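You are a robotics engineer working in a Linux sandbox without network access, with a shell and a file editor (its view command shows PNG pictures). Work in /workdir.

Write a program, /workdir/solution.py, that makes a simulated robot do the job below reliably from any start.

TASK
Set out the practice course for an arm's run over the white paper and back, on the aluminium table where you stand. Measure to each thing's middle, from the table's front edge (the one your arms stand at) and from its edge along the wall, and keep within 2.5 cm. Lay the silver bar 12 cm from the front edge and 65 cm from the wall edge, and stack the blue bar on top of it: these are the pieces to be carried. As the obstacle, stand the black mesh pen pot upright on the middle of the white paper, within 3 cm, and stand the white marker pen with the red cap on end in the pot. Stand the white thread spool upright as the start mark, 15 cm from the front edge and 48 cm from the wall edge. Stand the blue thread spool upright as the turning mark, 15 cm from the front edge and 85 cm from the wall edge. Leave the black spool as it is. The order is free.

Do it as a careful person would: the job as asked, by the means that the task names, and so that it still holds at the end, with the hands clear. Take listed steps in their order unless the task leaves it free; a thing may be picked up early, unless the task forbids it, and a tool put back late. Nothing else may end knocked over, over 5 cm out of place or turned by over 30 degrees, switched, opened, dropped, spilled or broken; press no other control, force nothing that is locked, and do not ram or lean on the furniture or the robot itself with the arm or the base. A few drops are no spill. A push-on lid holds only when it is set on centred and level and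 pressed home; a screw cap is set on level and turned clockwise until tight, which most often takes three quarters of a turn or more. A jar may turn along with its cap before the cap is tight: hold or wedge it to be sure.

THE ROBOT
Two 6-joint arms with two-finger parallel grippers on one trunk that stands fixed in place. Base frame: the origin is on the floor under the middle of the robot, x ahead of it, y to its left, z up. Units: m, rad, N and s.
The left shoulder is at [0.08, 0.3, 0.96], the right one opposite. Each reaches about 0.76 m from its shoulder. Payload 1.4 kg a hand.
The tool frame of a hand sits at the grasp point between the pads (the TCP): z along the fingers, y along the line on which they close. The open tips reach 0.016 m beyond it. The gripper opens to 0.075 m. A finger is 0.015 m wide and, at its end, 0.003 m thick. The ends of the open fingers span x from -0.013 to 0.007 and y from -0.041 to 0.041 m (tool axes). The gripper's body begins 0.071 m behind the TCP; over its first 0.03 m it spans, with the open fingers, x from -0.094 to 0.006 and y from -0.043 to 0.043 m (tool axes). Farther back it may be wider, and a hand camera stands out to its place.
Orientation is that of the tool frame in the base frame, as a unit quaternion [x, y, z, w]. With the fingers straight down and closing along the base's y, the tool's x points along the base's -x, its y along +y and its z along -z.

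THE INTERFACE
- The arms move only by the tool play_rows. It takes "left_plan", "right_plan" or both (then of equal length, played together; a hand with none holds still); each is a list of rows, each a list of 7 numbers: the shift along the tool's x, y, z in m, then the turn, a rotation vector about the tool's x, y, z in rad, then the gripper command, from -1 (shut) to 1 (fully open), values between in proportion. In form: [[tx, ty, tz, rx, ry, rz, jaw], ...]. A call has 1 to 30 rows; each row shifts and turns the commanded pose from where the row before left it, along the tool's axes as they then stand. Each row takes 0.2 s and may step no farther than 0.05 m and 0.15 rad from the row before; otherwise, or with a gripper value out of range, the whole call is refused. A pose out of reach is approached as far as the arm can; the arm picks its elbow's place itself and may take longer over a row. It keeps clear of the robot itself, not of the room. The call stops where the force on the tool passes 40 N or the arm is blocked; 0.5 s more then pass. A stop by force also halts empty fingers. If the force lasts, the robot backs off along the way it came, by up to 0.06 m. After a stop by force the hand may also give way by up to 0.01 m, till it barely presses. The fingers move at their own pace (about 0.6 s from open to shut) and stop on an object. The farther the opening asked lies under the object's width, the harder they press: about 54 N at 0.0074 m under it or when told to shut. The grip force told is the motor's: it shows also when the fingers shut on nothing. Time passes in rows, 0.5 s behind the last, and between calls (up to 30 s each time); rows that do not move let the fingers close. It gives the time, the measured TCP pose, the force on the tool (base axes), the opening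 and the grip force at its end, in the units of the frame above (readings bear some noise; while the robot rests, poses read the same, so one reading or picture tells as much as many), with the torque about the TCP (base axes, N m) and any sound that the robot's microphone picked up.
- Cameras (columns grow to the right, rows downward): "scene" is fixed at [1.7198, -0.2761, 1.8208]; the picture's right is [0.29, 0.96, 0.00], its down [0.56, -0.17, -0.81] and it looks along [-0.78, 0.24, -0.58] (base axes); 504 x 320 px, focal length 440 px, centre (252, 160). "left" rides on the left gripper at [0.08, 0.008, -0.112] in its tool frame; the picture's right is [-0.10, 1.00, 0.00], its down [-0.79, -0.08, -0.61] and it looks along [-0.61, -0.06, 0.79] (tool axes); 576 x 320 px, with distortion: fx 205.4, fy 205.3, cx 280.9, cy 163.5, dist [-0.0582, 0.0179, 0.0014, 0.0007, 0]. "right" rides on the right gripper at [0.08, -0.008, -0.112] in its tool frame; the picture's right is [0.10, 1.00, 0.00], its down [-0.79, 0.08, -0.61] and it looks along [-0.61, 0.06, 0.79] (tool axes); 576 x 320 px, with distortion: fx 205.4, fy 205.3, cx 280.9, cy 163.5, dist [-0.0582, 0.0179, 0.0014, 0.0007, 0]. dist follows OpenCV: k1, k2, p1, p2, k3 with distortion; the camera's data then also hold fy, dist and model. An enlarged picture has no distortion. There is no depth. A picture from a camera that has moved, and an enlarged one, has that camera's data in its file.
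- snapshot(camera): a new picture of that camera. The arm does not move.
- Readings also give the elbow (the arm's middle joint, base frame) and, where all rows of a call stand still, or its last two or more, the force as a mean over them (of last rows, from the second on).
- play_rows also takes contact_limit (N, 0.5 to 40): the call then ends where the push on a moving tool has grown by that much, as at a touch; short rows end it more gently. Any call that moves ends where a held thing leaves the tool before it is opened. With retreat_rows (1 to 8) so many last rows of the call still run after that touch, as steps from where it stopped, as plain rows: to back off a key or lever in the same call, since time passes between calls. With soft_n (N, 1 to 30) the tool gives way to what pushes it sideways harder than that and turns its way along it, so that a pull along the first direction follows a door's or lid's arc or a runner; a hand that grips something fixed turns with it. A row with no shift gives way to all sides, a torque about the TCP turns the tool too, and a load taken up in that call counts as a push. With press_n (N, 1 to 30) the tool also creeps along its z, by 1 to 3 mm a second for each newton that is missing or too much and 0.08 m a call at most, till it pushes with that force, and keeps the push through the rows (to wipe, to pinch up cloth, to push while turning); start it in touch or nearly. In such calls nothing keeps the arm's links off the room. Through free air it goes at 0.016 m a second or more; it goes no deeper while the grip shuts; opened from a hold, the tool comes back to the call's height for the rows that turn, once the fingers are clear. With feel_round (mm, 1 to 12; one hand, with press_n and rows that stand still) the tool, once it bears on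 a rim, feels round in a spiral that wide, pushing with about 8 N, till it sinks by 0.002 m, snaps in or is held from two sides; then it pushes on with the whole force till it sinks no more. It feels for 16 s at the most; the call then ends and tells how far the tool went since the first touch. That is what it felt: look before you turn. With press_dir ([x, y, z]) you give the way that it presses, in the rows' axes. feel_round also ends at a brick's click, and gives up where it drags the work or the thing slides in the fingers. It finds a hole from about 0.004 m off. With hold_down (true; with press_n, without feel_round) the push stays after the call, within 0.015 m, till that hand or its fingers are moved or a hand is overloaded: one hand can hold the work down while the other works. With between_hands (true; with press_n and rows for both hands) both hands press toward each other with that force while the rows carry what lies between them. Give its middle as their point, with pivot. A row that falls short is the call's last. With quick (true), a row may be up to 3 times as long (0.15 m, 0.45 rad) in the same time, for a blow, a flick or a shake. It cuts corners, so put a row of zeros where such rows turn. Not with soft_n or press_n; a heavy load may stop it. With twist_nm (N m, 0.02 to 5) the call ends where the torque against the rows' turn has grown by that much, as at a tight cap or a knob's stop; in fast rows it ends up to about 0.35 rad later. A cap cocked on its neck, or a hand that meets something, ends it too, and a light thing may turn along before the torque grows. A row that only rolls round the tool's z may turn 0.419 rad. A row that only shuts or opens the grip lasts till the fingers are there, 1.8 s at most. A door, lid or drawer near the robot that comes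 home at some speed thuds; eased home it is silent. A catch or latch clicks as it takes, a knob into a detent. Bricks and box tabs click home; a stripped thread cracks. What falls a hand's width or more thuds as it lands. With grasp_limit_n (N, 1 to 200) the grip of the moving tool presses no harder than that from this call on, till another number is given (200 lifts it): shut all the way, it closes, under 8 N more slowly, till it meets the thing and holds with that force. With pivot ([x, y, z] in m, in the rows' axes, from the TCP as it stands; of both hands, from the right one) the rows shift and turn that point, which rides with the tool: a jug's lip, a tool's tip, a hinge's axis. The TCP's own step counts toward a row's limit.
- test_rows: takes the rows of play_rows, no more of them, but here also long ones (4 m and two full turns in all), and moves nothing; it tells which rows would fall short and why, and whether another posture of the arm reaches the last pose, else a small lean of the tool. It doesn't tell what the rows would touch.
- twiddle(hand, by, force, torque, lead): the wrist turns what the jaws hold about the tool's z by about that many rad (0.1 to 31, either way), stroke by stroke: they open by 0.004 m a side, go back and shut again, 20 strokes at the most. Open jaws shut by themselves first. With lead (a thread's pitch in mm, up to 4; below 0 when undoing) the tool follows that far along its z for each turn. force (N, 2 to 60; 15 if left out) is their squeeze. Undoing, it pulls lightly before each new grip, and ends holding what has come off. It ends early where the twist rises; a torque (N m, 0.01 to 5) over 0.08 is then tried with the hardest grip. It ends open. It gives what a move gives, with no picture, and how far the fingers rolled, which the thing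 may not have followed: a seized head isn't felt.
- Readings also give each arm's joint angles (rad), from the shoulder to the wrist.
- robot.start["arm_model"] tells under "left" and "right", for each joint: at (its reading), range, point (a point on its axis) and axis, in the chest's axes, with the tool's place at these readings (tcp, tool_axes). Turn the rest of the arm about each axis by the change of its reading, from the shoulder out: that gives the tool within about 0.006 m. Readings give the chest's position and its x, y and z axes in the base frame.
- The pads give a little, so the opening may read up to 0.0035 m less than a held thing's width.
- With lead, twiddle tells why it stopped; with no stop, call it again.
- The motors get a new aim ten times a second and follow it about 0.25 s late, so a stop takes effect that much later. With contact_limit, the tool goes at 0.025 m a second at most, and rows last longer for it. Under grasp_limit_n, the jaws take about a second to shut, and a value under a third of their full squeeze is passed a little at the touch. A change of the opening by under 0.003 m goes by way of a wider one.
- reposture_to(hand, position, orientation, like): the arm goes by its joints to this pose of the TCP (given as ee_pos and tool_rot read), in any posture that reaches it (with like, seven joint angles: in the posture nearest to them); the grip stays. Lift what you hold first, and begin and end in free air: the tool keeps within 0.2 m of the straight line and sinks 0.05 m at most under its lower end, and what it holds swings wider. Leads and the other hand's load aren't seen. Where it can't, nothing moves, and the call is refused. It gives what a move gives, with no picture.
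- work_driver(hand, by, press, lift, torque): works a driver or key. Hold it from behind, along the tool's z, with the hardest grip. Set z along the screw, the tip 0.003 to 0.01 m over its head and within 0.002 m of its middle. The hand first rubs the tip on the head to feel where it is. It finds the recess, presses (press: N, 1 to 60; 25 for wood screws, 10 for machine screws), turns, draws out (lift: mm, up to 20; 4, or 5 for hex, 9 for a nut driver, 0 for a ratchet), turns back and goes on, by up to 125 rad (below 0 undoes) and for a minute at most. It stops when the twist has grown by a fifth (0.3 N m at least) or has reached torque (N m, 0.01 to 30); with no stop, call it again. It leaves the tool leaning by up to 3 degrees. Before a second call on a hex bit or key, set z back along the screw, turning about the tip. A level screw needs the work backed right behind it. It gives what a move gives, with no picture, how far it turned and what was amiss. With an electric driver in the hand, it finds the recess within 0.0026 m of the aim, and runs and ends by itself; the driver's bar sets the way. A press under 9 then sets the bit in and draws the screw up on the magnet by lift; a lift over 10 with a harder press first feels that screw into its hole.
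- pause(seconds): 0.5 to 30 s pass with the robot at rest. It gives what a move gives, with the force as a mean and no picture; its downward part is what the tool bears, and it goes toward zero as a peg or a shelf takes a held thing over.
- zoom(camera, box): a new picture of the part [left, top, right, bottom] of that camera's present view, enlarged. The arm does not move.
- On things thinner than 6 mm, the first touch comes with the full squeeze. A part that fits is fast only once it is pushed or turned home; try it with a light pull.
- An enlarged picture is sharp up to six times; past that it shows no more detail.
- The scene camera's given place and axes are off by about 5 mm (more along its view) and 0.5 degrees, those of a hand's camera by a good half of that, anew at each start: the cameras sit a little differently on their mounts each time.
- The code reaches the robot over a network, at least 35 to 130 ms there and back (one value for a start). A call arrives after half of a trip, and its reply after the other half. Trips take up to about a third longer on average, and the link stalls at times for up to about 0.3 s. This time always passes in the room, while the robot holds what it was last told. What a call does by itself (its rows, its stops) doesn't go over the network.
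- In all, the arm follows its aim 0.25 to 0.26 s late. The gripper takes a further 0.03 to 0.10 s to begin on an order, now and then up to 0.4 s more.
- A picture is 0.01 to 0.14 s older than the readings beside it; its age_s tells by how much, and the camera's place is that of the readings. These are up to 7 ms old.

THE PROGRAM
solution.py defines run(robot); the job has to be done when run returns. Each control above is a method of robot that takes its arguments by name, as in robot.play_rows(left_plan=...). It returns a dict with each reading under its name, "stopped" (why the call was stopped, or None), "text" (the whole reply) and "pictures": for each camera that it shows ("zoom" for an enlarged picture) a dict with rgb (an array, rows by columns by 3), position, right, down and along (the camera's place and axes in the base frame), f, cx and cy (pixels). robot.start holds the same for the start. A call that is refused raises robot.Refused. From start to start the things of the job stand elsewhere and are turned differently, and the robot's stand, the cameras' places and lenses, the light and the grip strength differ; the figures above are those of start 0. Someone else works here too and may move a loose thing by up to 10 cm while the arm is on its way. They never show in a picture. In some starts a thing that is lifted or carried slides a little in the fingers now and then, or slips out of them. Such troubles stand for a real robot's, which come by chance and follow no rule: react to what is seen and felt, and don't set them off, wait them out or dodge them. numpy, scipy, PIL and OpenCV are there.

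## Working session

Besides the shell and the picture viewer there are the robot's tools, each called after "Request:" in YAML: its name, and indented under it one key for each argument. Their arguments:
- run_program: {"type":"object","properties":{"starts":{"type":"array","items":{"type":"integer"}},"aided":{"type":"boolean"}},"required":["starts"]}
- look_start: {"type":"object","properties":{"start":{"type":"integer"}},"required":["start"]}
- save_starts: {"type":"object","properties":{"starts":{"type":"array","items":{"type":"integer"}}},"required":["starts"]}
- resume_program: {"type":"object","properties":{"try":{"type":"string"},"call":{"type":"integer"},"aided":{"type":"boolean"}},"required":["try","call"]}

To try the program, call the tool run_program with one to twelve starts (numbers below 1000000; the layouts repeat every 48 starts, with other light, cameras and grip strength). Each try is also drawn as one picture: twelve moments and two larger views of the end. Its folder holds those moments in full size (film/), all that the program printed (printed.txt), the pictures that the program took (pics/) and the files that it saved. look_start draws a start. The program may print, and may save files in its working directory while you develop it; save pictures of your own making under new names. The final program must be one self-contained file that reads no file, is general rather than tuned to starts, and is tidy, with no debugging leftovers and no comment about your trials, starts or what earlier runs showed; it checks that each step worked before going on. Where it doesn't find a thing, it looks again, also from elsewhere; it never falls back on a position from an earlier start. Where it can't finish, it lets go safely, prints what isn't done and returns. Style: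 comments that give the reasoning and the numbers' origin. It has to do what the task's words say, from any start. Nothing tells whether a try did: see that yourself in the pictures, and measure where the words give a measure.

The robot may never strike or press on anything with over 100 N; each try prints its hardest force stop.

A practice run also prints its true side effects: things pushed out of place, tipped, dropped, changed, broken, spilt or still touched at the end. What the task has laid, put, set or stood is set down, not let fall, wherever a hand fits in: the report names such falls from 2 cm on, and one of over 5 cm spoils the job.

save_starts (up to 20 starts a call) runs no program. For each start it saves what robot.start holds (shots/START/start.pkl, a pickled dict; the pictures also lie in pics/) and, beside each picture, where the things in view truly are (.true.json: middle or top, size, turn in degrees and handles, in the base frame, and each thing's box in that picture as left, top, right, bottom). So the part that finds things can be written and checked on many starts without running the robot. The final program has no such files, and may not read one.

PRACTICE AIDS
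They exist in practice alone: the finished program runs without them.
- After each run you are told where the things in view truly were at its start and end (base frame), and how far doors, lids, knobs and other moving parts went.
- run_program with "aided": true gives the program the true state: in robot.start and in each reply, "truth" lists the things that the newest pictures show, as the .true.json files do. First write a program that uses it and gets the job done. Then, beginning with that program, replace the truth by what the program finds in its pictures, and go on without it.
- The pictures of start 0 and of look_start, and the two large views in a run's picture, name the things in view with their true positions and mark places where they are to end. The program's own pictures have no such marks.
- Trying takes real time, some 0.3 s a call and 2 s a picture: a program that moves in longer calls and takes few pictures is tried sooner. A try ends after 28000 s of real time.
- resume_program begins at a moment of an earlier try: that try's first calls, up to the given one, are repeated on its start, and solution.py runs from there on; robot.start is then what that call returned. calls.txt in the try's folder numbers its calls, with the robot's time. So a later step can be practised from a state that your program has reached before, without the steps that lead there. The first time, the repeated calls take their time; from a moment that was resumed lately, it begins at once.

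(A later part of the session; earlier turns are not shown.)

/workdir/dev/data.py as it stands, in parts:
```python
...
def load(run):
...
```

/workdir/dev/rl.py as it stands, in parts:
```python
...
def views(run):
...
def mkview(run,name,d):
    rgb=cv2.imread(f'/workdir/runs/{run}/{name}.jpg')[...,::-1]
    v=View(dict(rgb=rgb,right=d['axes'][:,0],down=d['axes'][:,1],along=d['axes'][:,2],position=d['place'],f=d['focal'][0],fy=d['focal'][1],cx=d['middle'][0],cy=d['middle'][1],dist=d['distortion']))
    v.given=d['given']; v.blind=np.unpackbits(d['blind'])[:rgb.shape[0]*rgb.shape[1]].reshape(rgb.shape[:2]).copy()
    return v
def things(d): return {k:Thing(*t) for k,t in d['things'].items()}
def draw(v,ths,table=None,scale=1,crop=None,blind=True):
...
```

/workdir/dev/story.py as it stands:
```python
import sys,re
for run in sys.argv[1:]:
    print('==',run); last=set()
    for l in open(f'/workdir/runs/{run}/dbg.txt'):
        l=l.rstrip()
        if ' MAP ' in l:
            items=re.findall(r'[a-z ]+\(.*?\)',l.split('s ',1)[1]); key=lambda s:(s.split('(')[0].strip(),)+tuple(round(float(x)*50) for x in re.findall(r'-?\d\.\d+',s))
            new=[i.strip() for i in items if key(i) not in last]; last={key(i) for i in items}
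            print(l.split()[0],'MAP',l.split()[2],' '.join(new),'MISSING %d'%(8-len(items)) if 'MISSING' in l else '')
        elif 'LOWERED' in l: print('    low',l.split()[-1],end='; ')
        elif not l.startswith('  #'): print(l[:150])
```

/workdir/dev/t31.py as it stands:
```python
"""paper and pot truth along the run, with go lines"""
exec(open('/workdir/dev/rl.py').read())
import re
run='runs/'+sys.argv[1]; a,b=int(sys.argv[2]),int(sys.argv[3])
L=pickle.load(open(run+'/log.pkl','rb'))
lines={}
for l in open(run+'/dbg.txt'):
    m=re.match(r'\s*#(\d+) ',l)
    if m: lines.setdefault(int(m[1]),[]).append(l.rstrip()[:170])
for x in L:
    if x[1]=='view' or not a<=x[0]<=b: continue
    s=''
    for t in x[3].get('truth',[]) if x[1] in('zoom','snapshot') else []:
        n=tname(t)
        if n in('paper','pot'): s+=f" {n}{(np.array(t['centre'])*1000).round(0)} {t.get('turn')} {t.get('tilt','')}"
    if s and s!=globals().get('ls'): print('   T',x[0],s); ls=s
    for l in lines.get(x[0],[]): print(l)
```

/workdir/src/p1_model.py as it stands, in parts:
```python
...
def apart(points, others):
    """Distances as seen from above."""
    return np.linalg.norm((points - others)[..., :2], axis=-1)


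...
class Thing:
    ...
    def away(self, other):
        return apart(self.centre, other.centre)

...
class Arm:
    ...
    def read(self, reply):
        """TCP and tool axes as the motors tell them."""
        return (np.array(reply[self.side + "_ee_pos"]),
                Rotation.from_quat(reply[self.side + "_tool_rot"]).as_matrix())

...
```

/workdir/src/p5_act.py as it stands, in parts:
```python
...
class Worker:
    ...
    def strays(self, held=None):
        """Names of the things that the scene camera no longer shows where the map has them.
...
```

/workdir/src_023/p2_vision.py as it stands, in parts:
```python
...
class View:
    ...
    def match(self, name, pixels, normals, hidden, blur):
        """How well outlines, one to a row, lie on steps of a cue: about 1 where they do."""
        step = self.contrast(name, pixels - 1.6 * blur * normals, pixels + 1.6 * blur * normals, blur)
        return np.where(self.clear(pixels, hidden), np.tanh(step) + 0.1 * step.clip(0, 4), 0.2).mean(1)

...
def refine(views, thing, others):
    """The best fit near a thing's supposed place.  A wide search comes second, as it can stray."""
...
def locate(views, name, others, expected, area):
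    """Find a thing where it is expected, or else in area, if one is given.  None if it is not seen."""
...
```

```bash
cd /workdir && cat > dev/t38.py <<'EOF'
"""lowering steps: dz and the shoulder's share"""
exec(open('/workdir/dev/rl.py').read())
import re
for run in sorted(sum([glob.glob('runs/%s_*'%a) for a in sys.argv[1:]],[])):
    L={x[0]:x for x in pickle.load(open(run+'/log.pkl','rb')) if x[1]=='play_rows'}
    a=None
    for l in open(run+'/dbg.txt'):
        m=re.match(r'\s*#(\d+) (.*)',l)
        if not m: continue
        n=int(m[1]); r=m[2]
        if r.startswith('MOVE'): name=r.split(' ',3)[3].split('(')[0].strip(); side=r.split()[2]
        if r.startswith('PEEK above'): a=n
        if r.startswith('LOWERED') and a:
            ns=[max(k for k in L if k<a)]+[k for k in L if a<k<n]
            P=np.array([L[k][3][side+'_ee_pos'] for k in ns]); J=np.array([L[k][3][side+'_joint angles'][1] for k in ns])
            rr=np.hypot(P[0,0]-.06,abs(P[0,1])*0+P[0,1]-.3*(1 if side=='left' else -1))-.02
            dz=-np.diff(P[:,2])*1000; ds=np.diff(J)*rr*1000
            print(f"{name[:7]:8}{run[-3:]} r{rr:.2f} low{float(r.split()[1]):.0f}",' '.join(f"{x:.0f}/{y:.0f}" for x,y in zip(dz,ds))); a=None
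EOF
python3 dev/t38.py 025 | sort
```

```text
blue ba 192 r0.40 low-1 6/3 10/13 10/11 4/8 0/2
blue ba 192 r0.45 low-1 7/4 10/8 8/5 4/4 1/3
blue ba 193 r0.44 low-1 7/3 11/8 9/7 2/2
blue ba 195 r0.41 low5 6/6 9/7 9/6 1/1
blue ba 197 r0.46 low8 5/0 4/2 10/10 3/4
blue ba 198 r0.41 low-3 4/4 8/8 9/8 9/7 0/2
blue ba 201 r0.40 low-1 9/4 9/8 10/10 1/2
blue ba 202 r0.41 low1 2/0 9/9 10/6 7/6 0/2
blue ba 203 r0.41 low1 9/5 12/12 4/5 0/3
blue ba 210 r0.41 low3 10/9 9/9 9/9 0/2
blue ba 214 r0.38 low0 3/4 9/9 10/11 6/7 1/3
blue ba 214 r0.41 low-1 4/6 9/4 13/8 2/2
blue ba 217 r0.45 low2 6/2 11/9 8/4 1/1
blue ba 221 r0.43 low2 10/4 9/9 8/3 1/0
blue sp 192 r0.48 low-1 12/9 12/14 6/7 1/5
blue sp 193 r0.41 low-2 10/10 9/9 10/9 2/4
blue sp 195 r0.42 low-2 9/8 11/10 11/11 1/3
blue sp 197 r0.39 low-2 7/3 11/11 11/11 1/4
blue sp 198 r0.43 low2 9/8 11/10 7/7 0/6
blue sp 201 r0.43 low-3 10/12 4/4 11/9 5/6 1/1
blue sp 202 r0.43 low1 8/6 8/6 9/9 3/7
blue sp 203 r0.43 low0 10/10 9/9 9/8 0/4
blue sp 210 r0.43 low-2 7/6 10/7 13/14 1/6
blue sp 214 r0.43 low1 8/7 11/10 10/12 0/0
blue sp 217 r0.39 low-2 1/2 12/12 10/10 8/7 1/3
blue sp 221 r0.41 low0 3/4 11/12 9/11 4/6 0/0
marker  192 r0.43 low-2 7/6 9/6 10/5 4/7 0/0
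marker  192 r0.66 low2 6/2 11/0 7/3 9/3 11/6 9/5 10/7 11/9 10/7 9/10 12/8 9/12 10/11 9/12 6/10 1/5
marker  193 r0.37 low-1 9/9 8/5 7/7 5/4 0/3
marker  193 r0.62 low-2 1/4 12/7 8/6 12/2 8/11 10/9 10/6 11/13 10/13 10/10 10/13 10/15 8/10 11/14 11/16 1/11
marker  195 r0.39 low-0 6/8 9/7 10/8 3/3
marker  195 r0.62 low-2 0/4 12/6 9/3 9/4 11/9 10/9 10/11 9/7 11/11 9/12 10/12 8/9 12/12 10/19 10/12 1/12
marker  197 r0.39 low0 6/6 10/10 11/9 2/5
marker  197 r0.65 low1 10/0 7/1 10/5 11/10 8/5 11/9 9/8 11/8 9/13 11/11 9/12 10/10 13/15 8/11 6/14 1/7
marker  198 r0.39 low-2 2/2 10/10 10/10 5/6 0/3
marker  198 r0.63 low0 -3/-1 4/0 2/1 12/4 9/12 10/8 9/4 11/14 9/6 11/12 8/7 12/14 10/14 9/11 10/15 11/13 1/9
marker  201 r0.37 low-0 10/10 10/11 10/10 -0/6
marker  201 r0.61 low-3 7/4 10/3 10/10 9/6 11/9 11/9 9/10 10/10 10/11 10/12 10/15 10/13 10/13 10/13 4/13 1/7
marker  202 r0.39 low-4 7/6 12/12 10/9 5/6 1/4
marker  202 r0.67 low2 12/1 13/1 7/1 8/0 4/1 2/1 12/9 10/5 10/7 10/13 12/6 9/11 11/10 8/9 10/13 1/5
marker  203 r0.37 low-1 8/7 11/9 11/12 1/3
marker  203 r0.61 low-1 3/6 12/3 9/4 9/11 10/6 10/7 11/12 9/10 12/14 8/10 10/12 11/13 9/13 11/16 6/13 1/9
marker  210 r0.37 low-1 2/2 8/7 14/14 4/5 1/3
marker  210 r0.63 low-0 3/4 10/3 9/8 12/3 9/13 9/8 11/6 10/12 9/11 11/14 10/10 9/12 10/13 11/18 8/13 1/9
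marker  214 r0.42 low-0 10/10 9/7 10/9 2/6
marker  214 r0.62 low-3 3/4 10/6 12/7 8/3 9/6 11/9 10/11 10/11 10/12 11/10 9/11 10/14 11/14 10/12 9/13 4/17 1/2
marker  217 r0.44 low-1 1/1 9/9 11/11 6/7 1/5
marker  217 r0.66 low1 3/3 10/3 9/3 10/6 11/6 9/9 10/8 13/10 8/9 11/13 8/9 10/12 10/10 11/14 7/12 0/10
marker  221 r0.36 low-2 10/9 11/12 8/8 0/5
marker  221 r0.37 low-0 6/7 10/6 11/9 2/4
marker  221 r0.63 low-4 10/0 8/4 12/6 8/4 9/3 10/9 12/9 9/8 11/10 8/9 10/9 10/13 10/11 11/13 7/10 1/8
pot     192 r0.72 low-0 6/0 9/9 11/14 3/7
pot     193 r0.66 low1 6/6 10/11 7/7 0/1
pot     195 r0.61 low-3 1/0 3/4 9/10 10/12 6/9 -0/4
pot     197 r0.65 low3 7/3 11/9 4/10 0/3
pot     198 r0.69 low1 7/5 13/10 7/11 0/3
pot     201 r0.61 low-2 0/0 2/2 11/12 9/10 7/9 2/4
pot     201 r0.69 low8 4/12 14/1 1/1
pot     202 r0.65 low0 -1/0 5/5 10/10 9/10 7/8 -0/1
pot     202 r0.65 low19 -0/-1 3/1 1/0
pot     203 r0.61 low-2 3/0 2/1 10/10 12/12 4/9 0/7
pot     210 r0.63 low-2 8/-2 1/3 7/8 11/12 6/16 -0/1
pot     214 r0.70 low7 7/6 9/6 7/6 0/8
pot     217 r0.64 low2 11/3 5/3 10/15 0/5
pot     221 r0.61 low-2 3/1 4/6 9/12 7/8 6/6 1/2
pot     221 r0.67 low-0 10/4 7/9 10/11 1/1
silver  192 r0.43 low-1 2/0 8/8 10/11 8/10 0/3
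silver  193 r0.43 low1 3/1 9/9 8/8 8/6 1/1
silver  195 r0.41 low-1 4/1 9/9 9/9 9/9 0/0
silver  197 r0.44 low0 1/0 8/8 9/6 9/7 1/2
silver  198 r0.41 low-2 0/0 6/6 11/11 9/7 0/2
silver  201 r0.40 low-2 3/0 8/8 11/11 8/6 -0/3
silver  202 r0.41 low-3 3/0 10/11 7/7 9/6 2/3
silver  203 r0.41 low-3 2/1 9/11 9/9 9/7 1/2
silver  210 r0.41 low-1 2/1 8/7 10/10 7/7 1/1
silver  214 r0.41 low-3 2/1 9/8 10/9 10/7 0/1
silver  217 r0.45 low-2 -1/1 7/6 10/7 9/6 4/4 1/2
silver  221 r0.43 low2 3/0 8/6 10/11 4/4 1/2
white s 192 r0.43 low-5 7/6 11/12 8/9 4/5 1/2
white s 193 r0.39 low-5 6/5 11/11 10/11 7/10 0/2
white s 195 r0.38 low-8 3/1 11/11 10/11 12/14 0/4
white s 197 r0.40 low1 4/2 12/11 10/12 0/6
white s 198 r0.38 low-4 9/8 11/13 8/10 1/5
white s 201 r0.38 low-7 0/3 11/12 6/7 8/7 8/8 0/3
white s 202 r0.38 low-8 3/2 12/13 10/11 8/12 4/5 1/2
white s 203 r0.38 low-1 8/9 9/9 10/10 1/2
white s 210 r0.38 low-1 6/6 11/11 9/13 2/5
white s 214 r0.38 low-5 0/1 12/11 10/11 10/10 1/5
white s 217 r0.60 low3 7/1 5/3 14/15 0/11
white s 221 r0.39 low-3 10/10 11/12 8/9 1/5
```

```bash
cd /workdir && for r in 198 210 221 197; do python3 dev/story.py 025_start$r | grep -n -B2 -A1 "Looking"; done; for r in 198 210 221; do echo == $r; awk '/MOVE.* pot/{c++} c==1||(c==2&&FILENAME~/210/)' runs/025_start$r/dbg.txt | awk '/fingers 0.000/{p=1;n=0} p&&n++<9' | cut -c1-200; done
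```

```text
11-    low -4.4; #293 MAP 0s white s(0.150,0.479) 
12-#293 MOVE 0s right pot(0.370,0.868) -> pot(0.358,0.641) tilt 68/72 way 1 h3
13:Looking again: the pot slipped out
14-#330 MAP 0s pot(0.378,0.879) 
8-    low 3.1; #175 MAP 0s blue ba(0.124,0.653,2,top) pot(0.370,0.901) 
9-#175 MOVE 1s left white s(0.102,0.867) -> white s(0.150,0.480) tilt 30/30 way 2 h3
10:Looking again: no longer where it was: white spool
11-#215 MAP 8s white s(0.047,0.938) 
--
13-    low -1.0; #264 MAP 0s white s(0.154,0.479) pot(0.371,0.901) 
14-#264 MOVE 1s right pot(0.371,0.901) -> pot(0.359,0.640) tilt 65/69 way 1 h3
15:Looking again: the right arm was stopped: stopped in row 13 (right hand): the held thing left the tool; the commanded pose is now the measured one
16-#325 MAP 17s pot(0.346,0.738) 
17-#325 MOVE 1s left pot(0.346,0.738) -> pot(0.358,0.640) tilt 55/59 way 1 h3
18:Looking again: the pot slipped out
19-#354 MAP 0s paper(0.373,0.650) pot(0.350,0.739) 
12-    low -2.8; #265 MAP 0s black s(0.288,0.251) white s(0.147,0.480) 
13-#265 MOVE 1s right pot(0.295,0.897) -> pot(0.358,0.644) tilt 60/64 way 3 h3
14:Looking again: the pot slipped out
15-#323 MAP 2s blue ba(0.121,0.651,179,top) pot(0.321,0.927) 
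6-    low 0.5; #127 MAP 0s silver (0.125,0.646,-180) 
7-#127 MOVE 0s left blue ba(0.267,0.336,22) -> blue ba(0.125,0.646,-180,top) tilt 53/53 way 3 h7
8:Looking again: the blue bar slipped out
9-#157 MAP 0s  
--
11-    low 8.2; #205 MAP 0s blue ba(0.124,0.650,-0,top) 
12-#205 MOVE 1s left white s(0.115,0.784) -> white s(0.150,0.480) tilt 35/35 way 3 h5
13:Looking again: no longer where it was: white spool
14-#246 MAP 1s  
--
18-    low 2.8; #344 MAP 0s pot(0.348,0.638) 
19-#344 MOVE 0s right blue sp(0.134,0.908) -> blue sp(0.150,0.850) tilt 10/10 way 1 h3
20:Looking again: no longer where it was: blue spool
21-#384 MAP 8s blue sp(0.043,0.931) 
== 198
  #310 r fingers 0.000 -> w5.9 grip 56.8 z0.9485 F[ 0.5 -1.1  1.1]
  #311 PEEK gripped off(ahead,side,up) [-0.4 -2.   2.5] {'yaw': -7.0, 'tilt': 1, 'foot_top_z': [0.85, 0.949]}
  #312 r go [ 0.692 -0.158  0.978] y16 t70 err(ahead,side,up)[ -2.5   0.1 -25.8] [-0.2 -3. ] F[10.1  2.3 -1.7] w5.1 g56  
  #313 r go [ 0.692 -0.158  0.978] y16 t70 err(ahead,side,up)[-0.4 -0.6  3.1] [-0.2  0.3] F[ 0.7  0.5 -1.8] w0.0 g44  
  #314 PEEK lowered off(ahead,side,up) [  0.9 -13.8 -31.2] {'yaw': -13.0, 'tilt': 0, 'foot_top_z': [0.85, 0.948]}
  #315 r fingers 0.014 -> w13.9 grip 0.1 z0.9817 F[ 1.5 -0.5 -2.5]
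  #316 r fingers 0.034 -> w34.1 grip 0.0 z0.9819 F[ 2.   0.3 -1.4]
  #317 r go [ 0.69  -0.158  1.01 ] y16 t73 err(ahead,side,up)[ 0.9 -1.4  0.8] [-0.1  0.2] F[ 9.2  1.9 -0.9] w34.1 g0  
  #318 r go [ 0.65  -0.169  1.043] y16 t70 err(ahead,side,up)[2.2 2.3 9.2] [0.1 1.8] F[4.8 1.8 1.4] w34.1 g0  
== 210
  #278 r fingers 0.000 -> w4.2 grip 58.1 z0.9515 F[-3.8 -0.8 -0.3]
  #279 PEEK gripped off(ahead,side,up) [3.  1.7 1.5] {'yaw': -173.0, 'tilt': 3, 'foot_top_z': [0.85, 0.953]}
  #280 r go [ 0.672 -0.121  0.978] y13 t68 err(ahead,side,up)[ -1.3  -0.3 -23.8] [-0. -3.] F[10.2  4.2 -0.1] w4.2 g58  
  #281 r go [ 0.672 -0.121  0.978] y13 t68 err(ahead,side,up)[-1.5  0.5 -2.3] [ 0.1 -0.3] F[ 7.3  2.3 -1.5] w4.2 g58  
  #282 r go [0.634 0.123 0.981] y48 t71 err(ahead,side,up)[-41.4 -49.2  20.8] [-9.1  2. ] F[6.6 3.  0.2] w0.0 g45 stopped in row 13 (right hand): the held thing left the tool; the comm 
  #283 PEEK lowered off(ahead,side,up) [-33.9 -10.9 -51.9] {'yaw': -159.0, 'tilt': 0, 'foot_top_z': [0.85, 0.948]}
  #284 r fingers 0.014 -> w14.2 grip 0.2 z0.9999 F[ 2.7  1.1 -1.6]
  #285 r fingers 0.034 -> w33.7 grip 0.0 z0.9999 F[1.8 1.  0.1]
  #286 r go [0.643 0.056 1.028] y39 t76 err(ahead,side,up)[-0.4  0.5 -8.3] [-0.1 -0.9] F[-0.4  2.  -3.4] w33.7 g0  
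  #337 l fingers 0.000 -> w5.5 grip 57.6 z0.9470 F[-6.5  2.7  0. ]
  #338 PEEK gripped off(ahead,side,up) [-2.3  4.1 -1. ] {'yaw': -159.0, 'tilt': 0, 'foot_top_z': [0.85, 0.949]}
  #339 l go [0.672 0.037 0.974] y-26 t57 err(ahead,side,up)[ -1.4  -1.  -24.5] [ 0.  -2.4] F[12.2 -4.7  0.2] w5.5 g58  
  #340 l go [0.672 0.037 0.974] y-26 t57 err(ahead,side,up)[-0.5 -1.3  4.9] [-0.1  0.3] F[13.1 -4.7  2. ] w0.0 g44  
  #341 PEEK lowered off(ahead,side,up) [  2.    5.9 -32.9] {'yaw': -149.0, 'tilt': 0, 'foot_top_z': [0.85, 0.948]}
  #342 l fingers 0.014 -> w13.9 grip 0.0 z0.9849 F[ 7.  -1.8  1.5]
  #343 l fingers 0.034 -> w34.1 grip 0.0 z0.9849 F[ 2.5 -0.8  0.4]
  #344 l go [0.671 0.036 1.013] y-27 t61 err(ahead,side,up)[ 0.6 -0.3 -6.1] [-0.1 -0.4] F[ 0.5 -0.4 -0.8] w34.1 g0  
  #345 l go [0.671 0.036 1.013] y-27 t61 err(ahead,side,up)[0.1 0.1 1.3] [-0.   0.1] F[ 5.1 -0.9  0.5] w34.1 g0  
== 221
  #279 r fingers 0.000 -> w4.7 grip 60.0 z0.9489 F[-5.1 -0.5  0.1]
  #280 PEEK gripped off(ahead,side,up) [ 0.9 -1.2  2.1] {'yaw': 175.0, 'tilt': 1, 'foot_top_z': [0.85, 0.95]}
  #281 r go [ 0.625 -0.234  0.978] y30 t63 err(ahead,side,up)[ -0.2   1.8 -20.5] [-0.3 -2.1] F[ 8.3  0.4 -1.2] w4.7 g60  
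  #282 r go [ 0.625 -0.234  0.978] y30 t63 err(ahead,side,up)[-1.8  0.6 -4.2] [-0.3 -0.8] F[ 0.4 -0.3 -2.4] w0.2 g8  
  #283 PEEK lowered off(ahead,side,up) [  7.5 -38.  -23.8] {'yaw': 174.0, 'tilt': 0, 'foot_top_z': [0.85, 0.949]}
  #284 r fingers 0.014 -> w14.1 grip 0.1 z0.9844 F[ 3.3  0.4 -0.3]
  #285 r fingers 0.034 -> w33.8 grip 0.0 z0.9845 F[ 3.1  0.3 -0.8]
  #286 r go [ 0.623 -0.234  1.013] y31 t66 err(ahead,side,up)[ 0.7 -0.1  1.5] [0.  0.3] F[ 1.4  1.  -1. ] w33.8 g0  
  #287 r go [ 0.591 -0.254  1.048] y31 t63 err(ahead,side,up)[-0.2  0.3  0.6] [-0.6  0.2] F[-5.   1.3 -3.2] w33.8 g0  
```

```bash
cd /workdir && ls runs | cut -c1-3 | sort | uniq -c | tr '\n' ' '; echo; for b in $(ls runs | cut -c1-3 | sort -u); do for f in runs/${b}_*/dbg.txt; do [ -f $f ] && awk -v f=$f '/ MOVE /{mv=$0} /slipped out|left the tool/&&/Looking|hitch/{print f, substr(mv,1,90), "::", substr($0,1,60)}' $f; done; done 2>/dev/null | cut -c6-220; cat runs/0{1,2}*/dbg.txt 2>/dev/null | grep " MOVE " | awk '{print $5}' | cut -d'(' -f1 | sort | uniq -c
```

```text
      1 004       4 005       8 006      12 007       1 008       1 009      12 010       1 011      12 012      12 013      12 014       1 015       6 016       6 017      10 018       6 019       6 020       2 021       8 022      12 023      12 024      12 025 
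012_start19/dbg.txt #312 MOVE 1s right marker(0.133,0.561,-159) -> marker(0.060,0.780,-90) tilt 50/50 way 3 h5 :: Looking again: the marker slipped out
012_start19/dbg.txt #392 MOVE 29s left blue ba(0.116,0.646,-1,top) -> blue ba(0.180,0.720,0) tilt 25/25 way 2  :: Looking again: the left arm was stopped: stopped in row 1 (l
012_start2/dbg.txt #822 MOVE 1s left marker(0.091,0.545,-46) -> marker(0.090,0.540,-45) tilt 50/50 way 1 h3 :: Looking again: the left arm was stopped: stopped in row 2 (l
013_start17/dbg.txt #82 MOVE 0s left silver (0.356,0.661,-178) -> silver (0.120,0.650,0) tilt 55/55 way 1 h3 :: Looking again: the left arm was stopped: stopped in row 11 (
013_start17/dbg.txt #316 MOVE 1s left white s(0.104,0.837) -> white s(0.150,0.480) tilt 30/30 way 4 h8 :: Looking again: the left arm was stopped: stopped in row 6 (l
013_start2/dbg.txt #91 MOVE 0s left silver (0.366,0.644,-177) -> silver (0.120,0.650,0) tilt 55/55 way 1 h3 :: Looking again: the left arm was stopped: stopped in row 3 (l
013_start25/dbg.txt #358 MOVE 0s left marker(0.152,0.300,90) -> marker(0.352,0.643,lean0) tilt 5/95 way 3 h25 :: Looking again: the marker slipped out
014_start31/dbg.txt #311 MOVE 0s left marker(0.138,0.347,-9) -> marker(0.347,0.638,lean0) tilt 10/90 way 3 h25 :: Looking again: the left arm was stopped: stopped in row 2 (l
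014_start5/dbg.txt #143 MOVE 0s left blue ba(0.267,0.340,22) -> blue ba(0.124,0.649,179,top) tilt 53/53 way 2 :: Looking again: the left arm was stopped: stopped in row 12 (
014_start9/dbg.txt #335 MOVE 1s left white s(0.160,0.769) -> white s(0.150,0.480) tilt 25/25 way 3 h10 :: Looking again: the white spool slipped out
014_start9/dbg.txt #618 MOVE 0s left marker(0.120,0.266,45) -> marker(0.340,0.637,lean0) tilt 15/95 way 2 h25 :: Looking again: the marker slipped out
017_start6/dbg.txt #73 MOVE 0s right pot(0.371,0.866) -> pot(0.352,0.639) tilt 72/72 way 1 h3 :: #hitch the right arm was stopped: stopped in row 3 (right ha
018_start49/dbg.txt #89 MOVE 1s right pot(0.290,0.890) -> pot(0.350,0.637) tilt 65/65 way 2 h3 :: #hitch the right arm was stopped: stopped in row 5 (right ha
018_start77/dbg.txt #35 MOVE 0s left silver (0.355,0.644,-178) -> silver (0.120,0.650,0) tilt 53/53 way 1 h3 :: #hitch the left arm was stopped: stopped in row 14 (left han
018_start77/dbg.txt #321 MOVE 1s left pot(0.335,0.649) -> pot(0.292,0.640) tilt 50/50 way 1 h3 :: #hitch the right arm was stopped: stopped in row 9 (right ha
022_start6/dbg.txt #32 MOVE 0s left silver (0.354,0.638,-178) -> silver (0.120,0.650,0) tilt 50/50 way 1 h3 :: #hitch the left arm was stopped: stopped in row 13 (left han
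023_start108/dbg.txt #124 MOVE 1s left blue ba(0.300,0.407,121) -> blue ba(0.150,0.540,0) tilt 40/40 way 1 h3 :: Looking again: the left arm was stopped: stopped in row 1 (l
023_start117/dbg.txt #83 MOVE 0s left silver (0.368,0.637,-177) -> silver (0.120,0.650,0) tilt 53/53 way 1 h3 :: Looking again: the left arm was stopped: stopped in row 1 (l
023_start98/dbg.txt #335 MOVE 0s left marker(0.113,0.362,23) -> marker(0.346,0.634,lean0) tilt 15/95 way 2 h25 :: Looking again: the left arm was stopped: stopped in row 12 (
024_start151/dbg.txt #78 MOVE 0s left silver (0.368,0.632,-178) -> silver (0.120,0.650,-0) tilt 50/50 way 1 h3 :: #hitch the silver bar slipped out
024_start163/dbg.txt #32 MOVE 0s left silver (0.362,0.657,-178) -> silver (0.120,0.650,0) tilt 45/45 way 1 h3 :: #hitch the left arm was stopped: stopped in row 13 (left han
025_start197/dbg.txt #127 MOVE 0s left blue ba(0.267,0.336,22) -> blue ba(0.125,0.646,-180,top) tilt 53/53 way  :: Looking again: the blue bar slipped out
025_start198/dbg.txt #293 MOVE 0s right pot(0.370,0.868) -> pot(0.358,0.641) tilt 68/72 way 1 h3 :: Looking again: the pot slipped out
025_start210/dbg.txt #264 MOVE 1s right pot(0.371,0.901) -> pot(0.359,0.640) tilt 65/69 way 1 h3 :: Looking again: the right arm was stopped: stopped in row 13 
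025_start210/dbg.txt #325 MOVE 1s left pot(0.346,0.738) -> pot(0.358,0.640) tilt 55/59 way 1 h3 :: Looking again: the pot slipped out
025_start221/dbg.txt #265 MOVE 1s right pot(0.295,0.897) -> pot(0.358,0.644) tilt 60/64 way 3 h3 :: Looking again: the pot slipped out
    179 blue
    180 marker
    182 pot
    136 silver
     88 white
```

```bash
cd /workdir && python3 dev/t31.py 025_start221 345 385 | cut -c1-170; python3 dev/story.py 025_start201 | tail -14
```

```text
   T 345  pot[669.  52. 929.] None 6 paper[666.  53. 850.] None 
  #350 PEEK above off(ahead,side,up) [ 3.2 -2.6 -0.6] {'yaw': 169.0, 'tilt': 6, 'foot_top_z': [0.874, 0.984]}
  #351 r go [0.669 0.015 0.97 ] y15 t65 err(ahead,side,up)[-1.3  0.4 -0.3] [-0.1 -0.3] F[-7.9 -4.4 -2.4] w5.2 g60
  #352 r go [0.669 0.015 0.96 ] y15 t65 err(ahead,side,up)[0.4 0.5 2.8] [-0.1  0.4] F[-4.4 -2.5 -0.5] w5.2 g60
  #353 r go [0.669 0.015 0.953] y15 t64 err(ahead,side,up)[ 0.3 -0.3  0.3] [-0.2  0. ] F[-1.2 -0.1 -0.2] w5.2 g60
  #354 r go [0.669 0.015 0.943] y15 t63 err(ahead,side,up)[1.4 0.9 9.3] [-0.1  1.3] F[-3.5 -1.6  1.2] w5.2 g60
  #355 r go [0.67  0.016 0.957] y15 t65 err(ahead,side,up)[ 0.2  0.2 -4.4] [ 0.  -0.4] F[-6.3 -4.5 -1.5] w5.2 g60
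  #355 LOWERED -0.3
   T 356  pot[667.  54. 902.] None 5 paper[667.  53. 850.] None 
  #356 PEEK lowered off(ahead,side,up) [ 2.7 -1.8  0.4] {'yaw': 169.0, 'tilt': 5, 'foot_top_z': [0.849, 0.956]}
  #357 r fingers 0.019 -> w18.8 grip 0.0 z0.9527 F[ 0.6 -0.5 -0.5]
  #358 r fingers 0.034 -> w33.9 grip 0.1 z0.9527 F[0.4 0.7 0.4]
  #359 r go [0.67  0.015 0.981] y15 t67 err(ahead,side,up)[  2.4   1.4 -16.8] [ 0.2 -0.9] F[-1.2 -0.9 -2.7] w33.9 g0
  #360 r go [0.67  0.015 0.981] y15 t67 err(ahead,side,up)[ 0.9 -0.1  5.7] [0.  0.7] F[ 7.4  4.8 -0.1] w33.9 g0
  #361 r go [0.67  0.015 0.981] y15 t67 err(ahead,side,up)[ 0.2 -0.1  4. ] [0.3 0.7] F[2.8 0.9 0.3] w33.9 g0
  #362 r go [0.632 0.005 1.016] y15 t64 err(ahead,side,up)[ 1.6 -0.5 -1.9] [-0.1 -0. ] F[ 4.6  2.6 -0.1] w33.9 g0
  #363 r go [ 0.534 -0.057  1.043] y-3 t52 err(ahead,side,up)[-0.8  1.2  2.7] [ 0.4 -0.3] F[6.2 3.6 1.9] w33.9 g0
  #364 r go [ 0.168 -0.468  1.03 ] y-57 t15 err(ahead,side,up)[-7.5 -3.4  0.9] [-0.8  0.2] F[ 0.   1.4 -1.9] w33.9 g0
  #365 r go [ 0.168 -0.468  1.03 ] y-57 t15 err(ahead,side,up)[-0.8 -2.   0.8] [-0.1 -0.4] F[-1.6 -0.6 -0.5] w33.9 g0
  #366 r fingers 0.075 -> w75.2 grip 0.1 z1.0308 F[-0.1 -1.2 -0.2]
   T 367  pot[741.  50. 899.] None 0 paper[661.  53. 850.] None 
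  #373 l go [0.37 0.26 1.03] y-12 t15 err(ahead,side,up)[-1.9  2.1  0.1] [0.4 0.1] F[-3.5  0.6 -2.9] w74.9 g0
  #375 l go [0.43 0.31 1.03] y-58 t25 err(ahead,side,up)[3.4 0.2 1.1] [-0.2  0.3] F[-5.9 -1.1 -3.5] w74.9 g0
  #377 l go [0.52 0.17 1.03] y-18 t40 err(ahead,side,up)[-4.3  0.7 -0.8] [-0.5 -1.1] F[-5.8  2.7 -3.6] w74.9 g0
  #379 l go [0.39 0.12 1.03] y28 t25 err(ahead,side,up)[ 3.  -3.5 -0.3] [-0.   0.5] F[ 1.5 -0.9  0.5] w74.9 g0
  #381 l go [0.39 0.06 1.03] y-33 t24 err(ahead,side,up)[-1.8  1.7 -0.2] [ 1. -0.] F[-2.5  1.4 -2.1] w74.9 g0
  #383 l go [0.168 0.468 1.03 ] y57 t15 err(ahead,side,up)[-1.2 -5.6 -2.6] [-0.6 -0.8] F[-0.1 -2.  -2.7] w74.9 g0
  #384 r go [ 0.37 -0.26  1.03] y12 t15 err(ahead,side,up)[-2.8 -1.2  1. ] [-0.6  0. ] F[-3.3 -0.8 -1.5] w75.2 g0
#190 MAP 8s black s(0.289,0.251) blue ba(0.216,0.382,14) 
#190 MOVE 0s left blue ba(0.216,0.382,14) -> blue ba(0.123,0.645,-179,top) tilt 45/45 way 3 h7
    low -1.4; #248 MAP 0s black s(0.288,0.250) blue ba(0.127,0.645,1,top) 
#248 MOVE 1s left white s(0.096,0.825) -> white s(0.150,0.480) tilt 25/25 way 3 h5
    low -6.8; #306 MAP 0s white s(0.145,0.479) 
#306 MOVE 1s right pot(0.391,0.879) -> pot(0.359,0.643) tilt 65/69 way 1 h3
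    low 7.8; #364 MAP 0s pot(0.369,0.622) 
#364 MOVE 1s left pot(0.369,0.622) -> pot(0.361,0.647) tilt 50/54 way 1 h3
    low -2.2; #423 MAP 0s pot(0.351,0.647) 
#423 MOVE 0s right blue sp(0.154,0.914) -> blue sp(0.150,0.850) tilt 15/15 way 1 h3
    low -3.3; #482 MAP 0s blue sp(0.150,0.849) 
#482 MOVE 0s left marker(0.120,0.326,23) -> marker(0.351,0.647,lean0) tilt 15/95 way 3 h25
    low -3.4; #562 MAP 0s marker(0.370,0.653,-20,lean23) 
The course is set out.
```

```bash
cd /workdir && cat > dev/t39.py <<'EOF'
"""replay strays() on logged scene views: t39.py RUN..."""
exec(open('/workdir/dev/rl.py').read())
import re
ims=[]
for run in sys.argv[1:]:
    run,n,name=run.split(':'); n=int(n); name=name.replace('_',' ')
    V=[v for v in views(run) if 'scene' in v[1] and v[0]<=n][-1]
    v=mkview(run,V[1],V[2]); T=things(V[2]); t=T[name]; others=[o for o in T.values() if o is not t]
    fit=refine([v],t,others)
    print(run,V[1],name,'support %.2f visible %.2f away %.4f'%(fit.support,fit.visible,fit.thing.away(t)),t.centre,V[3].get(name,{}).get('centre'))
    a=draw(v,[],scale=3,crop=(t.centre,200)); b=draw(v,[t,fit.thing],scale=3,crop=(t.centre,200))
    ims.append(np.vstack([cv2.resize(a,(400,400)),cv2.resize(b,(400,400))]))
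cv2.imwrite('/workdir/dev/o.png',np.hstack(ims))
EOF
grep -n -B12 "no longer where it was: white spool" runs/025_start197/dbg.txt | head -3 | cut -c1-100; grep -H -B30 "no longer where" runs/023_start109/dbg.txt runs/023_start113/dbg.txt runs/024_start151/dbg.txt runs/025_start197/dbg.txt| grep -E "aim corr|MOVE|no longer|PEEK" | cut -c6-150
```

```text
126-  #192 PEEK lowered off(ahead,side,up) [-2.7 -2.4 -7.9] {'yaw': 90.0, 'tilt': 1, 'foot_top_z': [
127-  #193 l fingers 0.038 -> w38.6 grip 0.1 z0.9034 F[ 0.2 -0.2 -0.4]
128-  #194 l fingers 0.075 -> w75.0 grip 0.1 z0.9034 F[0.7 0.2 0.2]
023_start109/dbg.txt-  #193 PEEK gripped off(ahead,side,up) [-1.1  0.5 -0.2] {'yaw': -95.0, 'tilt': 0, 'foot_top_z': [0.85, 0.875]}
023_start109/dbg.txt-  #205 PEEK above off(ahead,side,up) [-1.3  0.4 -2.6] {'yaw': -90.0, 'tilt': 0, 'foot_top_z': [0.901, 0.926]}
023_start109/dbg.txt-  #211 PEEK lowered off(ahead,side,up) [-2.  -0.9 -1.9] {'yaw': -90.0, 'tilt': 0, 'foot_top_z': [0.875, 0.9]}
023_start109/dbg.txt-#224 MOVE 1s left white s(0.127,0.849) -> white s(0.150,0.480) tilt 30/30 way 2 h3
023_start109/dbg.txt:Looking again: no longer where it was: white spool
023_start113/dbg.txt-  #188 PEEK gripped off(ahead,side,up) [-2.5 -1.3  2.3] {'yaw': -90.0, 'tilt': 0, 'foot_top_z': [0.85, 0.875]}
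023_start113/dbg.txt-  #201 PEEK above off(ahead,side,up) [-3.9  0.5  1.2] {'yaw': -89.0, 'tilt': 0, 'foot_top_z': [0.904, 0.93]}
023_start113/dbg.txt-  #208 PEEK lowered off(ahead,side,up) [-3.2 -0.1  2.4] {'yaw': -89.0, 'tilt': 0, 'foot_top_z': [0.875, 0.9]}
023_start113/dbg.txt-#221 MOVE 1s left white s(0.107,0.828) -> white s(0.150,0.480) tilt 30/30 way 3 h8
023_start113/dbg.txt:Looking again: no longer where it was: white spool
023_start113/dbg.txt-#360 MOVE 0s left pot(0.363,0.637) -> pot(0.343,0.644) tilt 60/60 way 1 h3
023_start113/dbg.txt-  #369 aim corr [-0.6 -1.9  0. ] 0.0
023_start113/dbg.txt-  #373 PEEK gripped off(ahead,side,up) [-4.   4.2  0.8] {'yaw': -25.0, 'tilt': 1, 'foot_top_z': [0.85, 0.949]}
023_start113/dbg.txt-  #388 PEEK above off(ahead,side,up) [-3.4 -0.3 -0.1] {'yaw': -25.0, 'tilt': 1, 'foot_top_z': [0.876, 0.975]}
023_start113/dbg.txt-  #393 PEEK lowered off(ahead,side,up) [-2.2  0.3 -0.7] {'yaw': -24.0, 'tilt': 3, 'foot_top_z': [0.85, 0.952]}
023_start113/dbg.txt:Looking again: no longer where it was: black spool
023_start113/dbg.txt-  #573 PEEK lowered off(ahead,side,up) [-2.1 -2.6 -2.1] {'yaw': 129.0, 'tilt': 91, 'foot_top_z': [0.854, 0.99]}
023_start113/dbg.txt-#614 MOVE 1s left pot(0.346,0.644) -> pot(0.326,0.639) tilt 55/55 way 1 h3
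023_start113/dbg.txt:Looking again: no longer where it was: black spool
024_start151/dbg.txt-#32 MOVE 0s left silver (0.368,0.632,-178) -> silver (0.120,0.650,-0) tilt 50/50 way 1 h3
024_start151/dbg.txt:#hitch no longer where it was: pot
024_start151/dbg.txt-#156 MOVE 1s left pot(0.304,0.905) -> pot(0.358,0.640) tilt 70/70 way 1 h3
024_start151/dbg.txt:#hitch no longer where it was: pot
024_start151/dbg.txt-#176 MOVE 1s left pot(0.304,0.905) -> pot(0.358,0.640) tilt 70/70 way 1 h3
024_start151/dbg.txt:#hitch no longer where it was: pot
024_start151/dbg.txt-#195 MOVE 1s left pot(0.305,0.905) -> pot(0.358,0.640) tilt 70/70 way 1 h3
024_start151/dbg.txt:#hitch no longer where it was: pot
025_start197/dbg.txt-  #172 PEEK gripped off(ahead,side,up) [-2.9 -2.2 -2.2] {'yaw': 111.0, 'tilt': 0, 'foot_top_z': [0.85, 0.875]}
025_start197/dbg.txt-  #186 PEEK above off(ahead,side,up) [-1.1  0.2 -8.3] {'yaw': 90.0, 'tilt': 2, 'foot_top_z': [0.894, 0.924]}
025_start197/dbg.txt-  #192 PEEK lowered off(ahead,side,up) [-2.7 -2.4 -7.9] {'yaw': 90.0, 'tilt': 1, 'foot_top_z': [0.875, 0.902]}
025_start197/dbg.txt-#205 MOVE 1s left white s(0.115,0.784) -> white s(0.150,0.480) tilt 35/35 way 3 h5
025_start197/dbg.txt:Looking again: no longer where it was: white spool
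025_start197/dbg.txt-  #312 PEEK gripped off(ahead,side,up) [ 0.4  3.6 -0.4] {'yaw': -180.0, 'tilt': 0, 'foot_top_z': [0.85, 0.949]}
025_start197/dbg.txt-  #324 PEEK above off(ahead,side,up) [-1.   1.8 -3.4] {'yaw': -162.0, 'tilt': 7, 'foot_top_z': [0.871, 0.978]}
025_start197/dbg.txt-  #330 PEEK lowered off(ahead,side,up) [-1.1  2.1 -3.4] {'yaw': -162.0, 'tilt': 6, 'foot_top_z': [0.85, 0.956]}
025_start197/dbg.txt-#344 MOVE 0s right blue sp(0.134,0.908) -> blue sp(0.150,0.850) tilt 10/10 way 1 h3
025_start197/dbg.txt:Looking again: no longer where it was: blue spool
```

```bash
cd /workdir && for r in 023_start109 023_start113 025_start197 024_start151; do grep -B1 "no longer where" runs/$r/dbg.txt | grep -v "^--" | cut -c1-60 | paste - - | sed "s/^/$r /"; done; ls runs/025_start197/v2[01]* runs/023_start109/v2[23]* runs/023_start113/v2[23]* runs/023_start113/v4[01]* runs/024_start151/v1[56]*
```

```text
023_start109   #227 l go [ 0.422 -0.093  0.979] y-47 t30 err(ahead,side,u	Looking again: no longer where it was: white spool
023_start113   #223 l go [ 0.454 -0.073  0.979] y-43 t30 err(ahead,side,u	Looking again: no longer where it was: white spool
023_start113   #400 l go [0.696 0.15  1.013] y-16 t62 err(ahead,side,up)[	Looking again: no longer where it was: black spool
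023_start113   #617 l go [0.655 0.096 1.009] y-47 t55 err(ahead,side,up)[	Looking again: no longer where it was: black spool
025_start197   #207 l go [ 0.41  -0.125  0.979] y-51 t35 err(ahead,side,u	Looking again: no longer where it was: white spool
025_start197   #346 r go [ 0.436 -0.267  0.982] y5 t10 err(ahead,side,up)	Looking again: no longer where it was: blue spool
024_start151   #34 l go [0.647 0.11  0.938] y2 t50 err(ahead,side,up)[-1.	#hitch no longer where it was: pot
024_start151   #158 l go [ 0.596 -0.106  1.011] y-30 t70 err(ahead,side,u	#hitch no longer where it was: pot
024_start151   #178 l go [ 0.596 -0.106  1.011] y-30 t70 err(ahead,side,u	#hitch no longer where it was: pot
024_start151   #198 l go [ 0.596 -0.106  1.011] y-30 t70 err(ahead,side,u	#hitch no longer where it was: pot
runs/023_start109/v224_scene.jpg
runs/023_start109/v233_scene.jpg
runs/023_start109/v234_left.jpg
runs/023_start109/v238_left.jpg
runs/023_start113/v221_scene.jpg
runs/023_start113/v229_scene.jpg
runs/023_start113/v230_left.jpg
runs/023_start113/v234_left.jpg
runs/023_start113/v236_left.jpg
runs/023_start113/v238_left.jpg
runs/023_start113/v406_left.jpg
runs/023_start113/v408_left.jpg
runs/023_start113/v410_left.jpg
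runs/023_start113/v412_left.jpg
runs/023_start113/v414_left.jpg
runs/023_start113/v417_right.jpg
runs/023_start113/v419_right.jpg
runs/024_start151/v156_scene.jpg
runs/024_start151/v164_scene.jpg
runs/024_start151/v165_left.jpg
runs/025_start197/v205_scene.jpg
runs/025_start197/v213_scene.jpg
runs/025_start197/v214_left.jpg
```

```bash
cd /workdir && python3 dev/t39.py 023_start109:233:white_spool 023_start113:229:white_spool 025_start197:213:white_spool 025_start202:263:white_spool 023_start113:623:black_spool 024_start151:164:pot 024_start151:40:pot; python3 -c "
import cv2; a=cv2.imread('/workdir/dev/o.png'); cv2.imwrite('/workdir/dev/o.png',cv2.resize(a,None,fx=.7,fy=.7,interpolation=cv2.INTER_AREA))"
```

```text
023_start109 v233_scene white spool support 0.98 visible 0.93 away 0.0001 [ 0.436 -0.107  0.895] [0.436, -0.108, 0.895]
023_start113 v229_scene white spool support 0.94 visible 1.00 away 0.0000 [ 0.468 -0.086  0.895] [0.465, -0.086, 0.895]
025_start197 v213_scene white spool support 0.99 visible 1.00 away 0.0001 [ 0.424 -0.142  0.895] [0.423, -0.143, 0.895]
025_start202 v263_scene white spool support 0.07 visible 0.67 away 0.0000 [0.463 0.265 0.895] [0.461, 0.262, 0.895]
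023_start113 v623_scene black spool support 0.16 visible 0.69 away 0.0013 [0.651 0.495 0.895] [0.647, 0.495, 0.895]
024_start151 v164_scene pot support 0.90 visible 1.00 away 0.0002 [ 0.614 -0.161  0.899] [0.613, -0.163, 0.899]
024_start151 v040_scene pot support 0.28 visible 1.00 away 0.0167 [ 0.569 -0.11   0.899] [0.613, -0.163, 0.899]
```

View /workdir/dev/o.png

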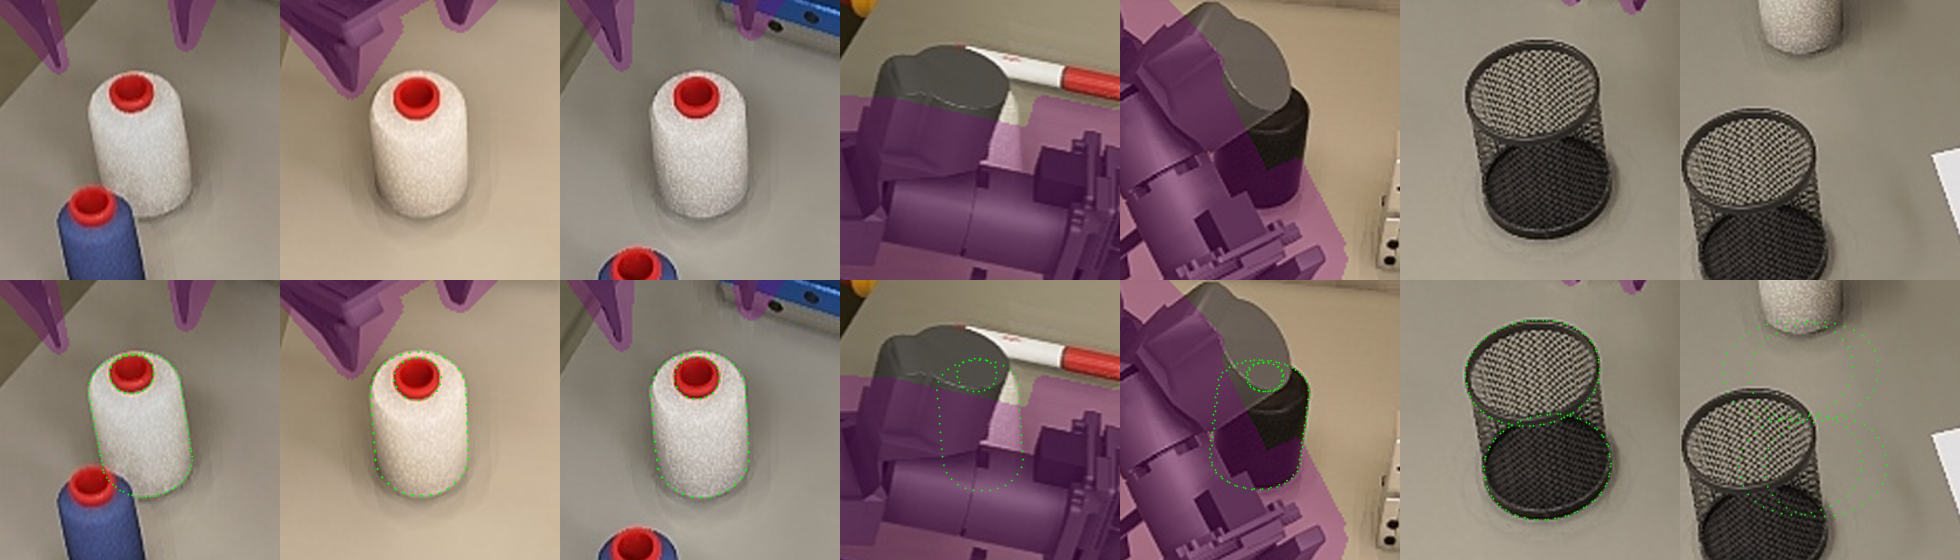

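```bash
cd /workdir && cat > dev/t40.py <<'EOF'
"""replay aim's hand-view locate: RUN:n:name"""
exec(open('/workdir/dev/rl.py').read())
ims=[]
for run in sys.argv[1:]:
    run,n,name=run.split(':'); n=int(n); name=name.replace('_',' ')
    V=[v for v in views(run) if v[0]==n][-1]
    v=mkview(run,V[1],V[2]); v.__class__=HandView; T=things(V[2]); t=T[name]; others=[o for o in T.values() if o is not t and o.name!='paper']
    fit=refine([v],t,others); seen=locate([v],name,others,t,lambda p:apart(p,t.centre)<.02)
    print(run,V[1],name,'support %.2f visible %.2f away %.4f'%(fit.support,fit.visible,fit.thing.away(t)),t.centre,V[3].get(name,{}).get('centre'),seen)
    a=draw(v,[t],scale=1); b=draw(v,[fit.thing],scale=1,blind=False)
    ims.append(np.hstack([a,b]))
cv2.imwrite('/workdir/dev/o.png',np.vstack(ims))
EOF
python3 dev/t40.py 023_start109:234:white_spool 023_start113:230:white_spool 025_start197:214:white_spool 024_start151:165:pot
```

```text
023_start109 v234_left white spool support 0.42 visible 1.00 away 0.0002 [ 0.436 -0.107  0.895] [0.436, -0.108, 0.895] None
023_start113 v230_left white spool support 0.36 visible 1.00 away 0.0018 [ 0.468 -0.086  0.895] [0.465, -0.086, 0.895] None
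025_start197 v214_left white spool support 0.50 visible 1.00 away 0.0053 [ 0.424 -0.142  0.895] [0.423, -0.143, 0.895] Thing(name='white spool', centre=array([ 0.421, -0.138,  0.9  ]), yaw=np.float64(-0.03539607641758433), lean=0.0)
024_start151 v165_left pot support 0.53 visible 0.50 away 0.0065 [ 0.614 -0.161  0.899] [0.613, -0.163, 0.899] None
```

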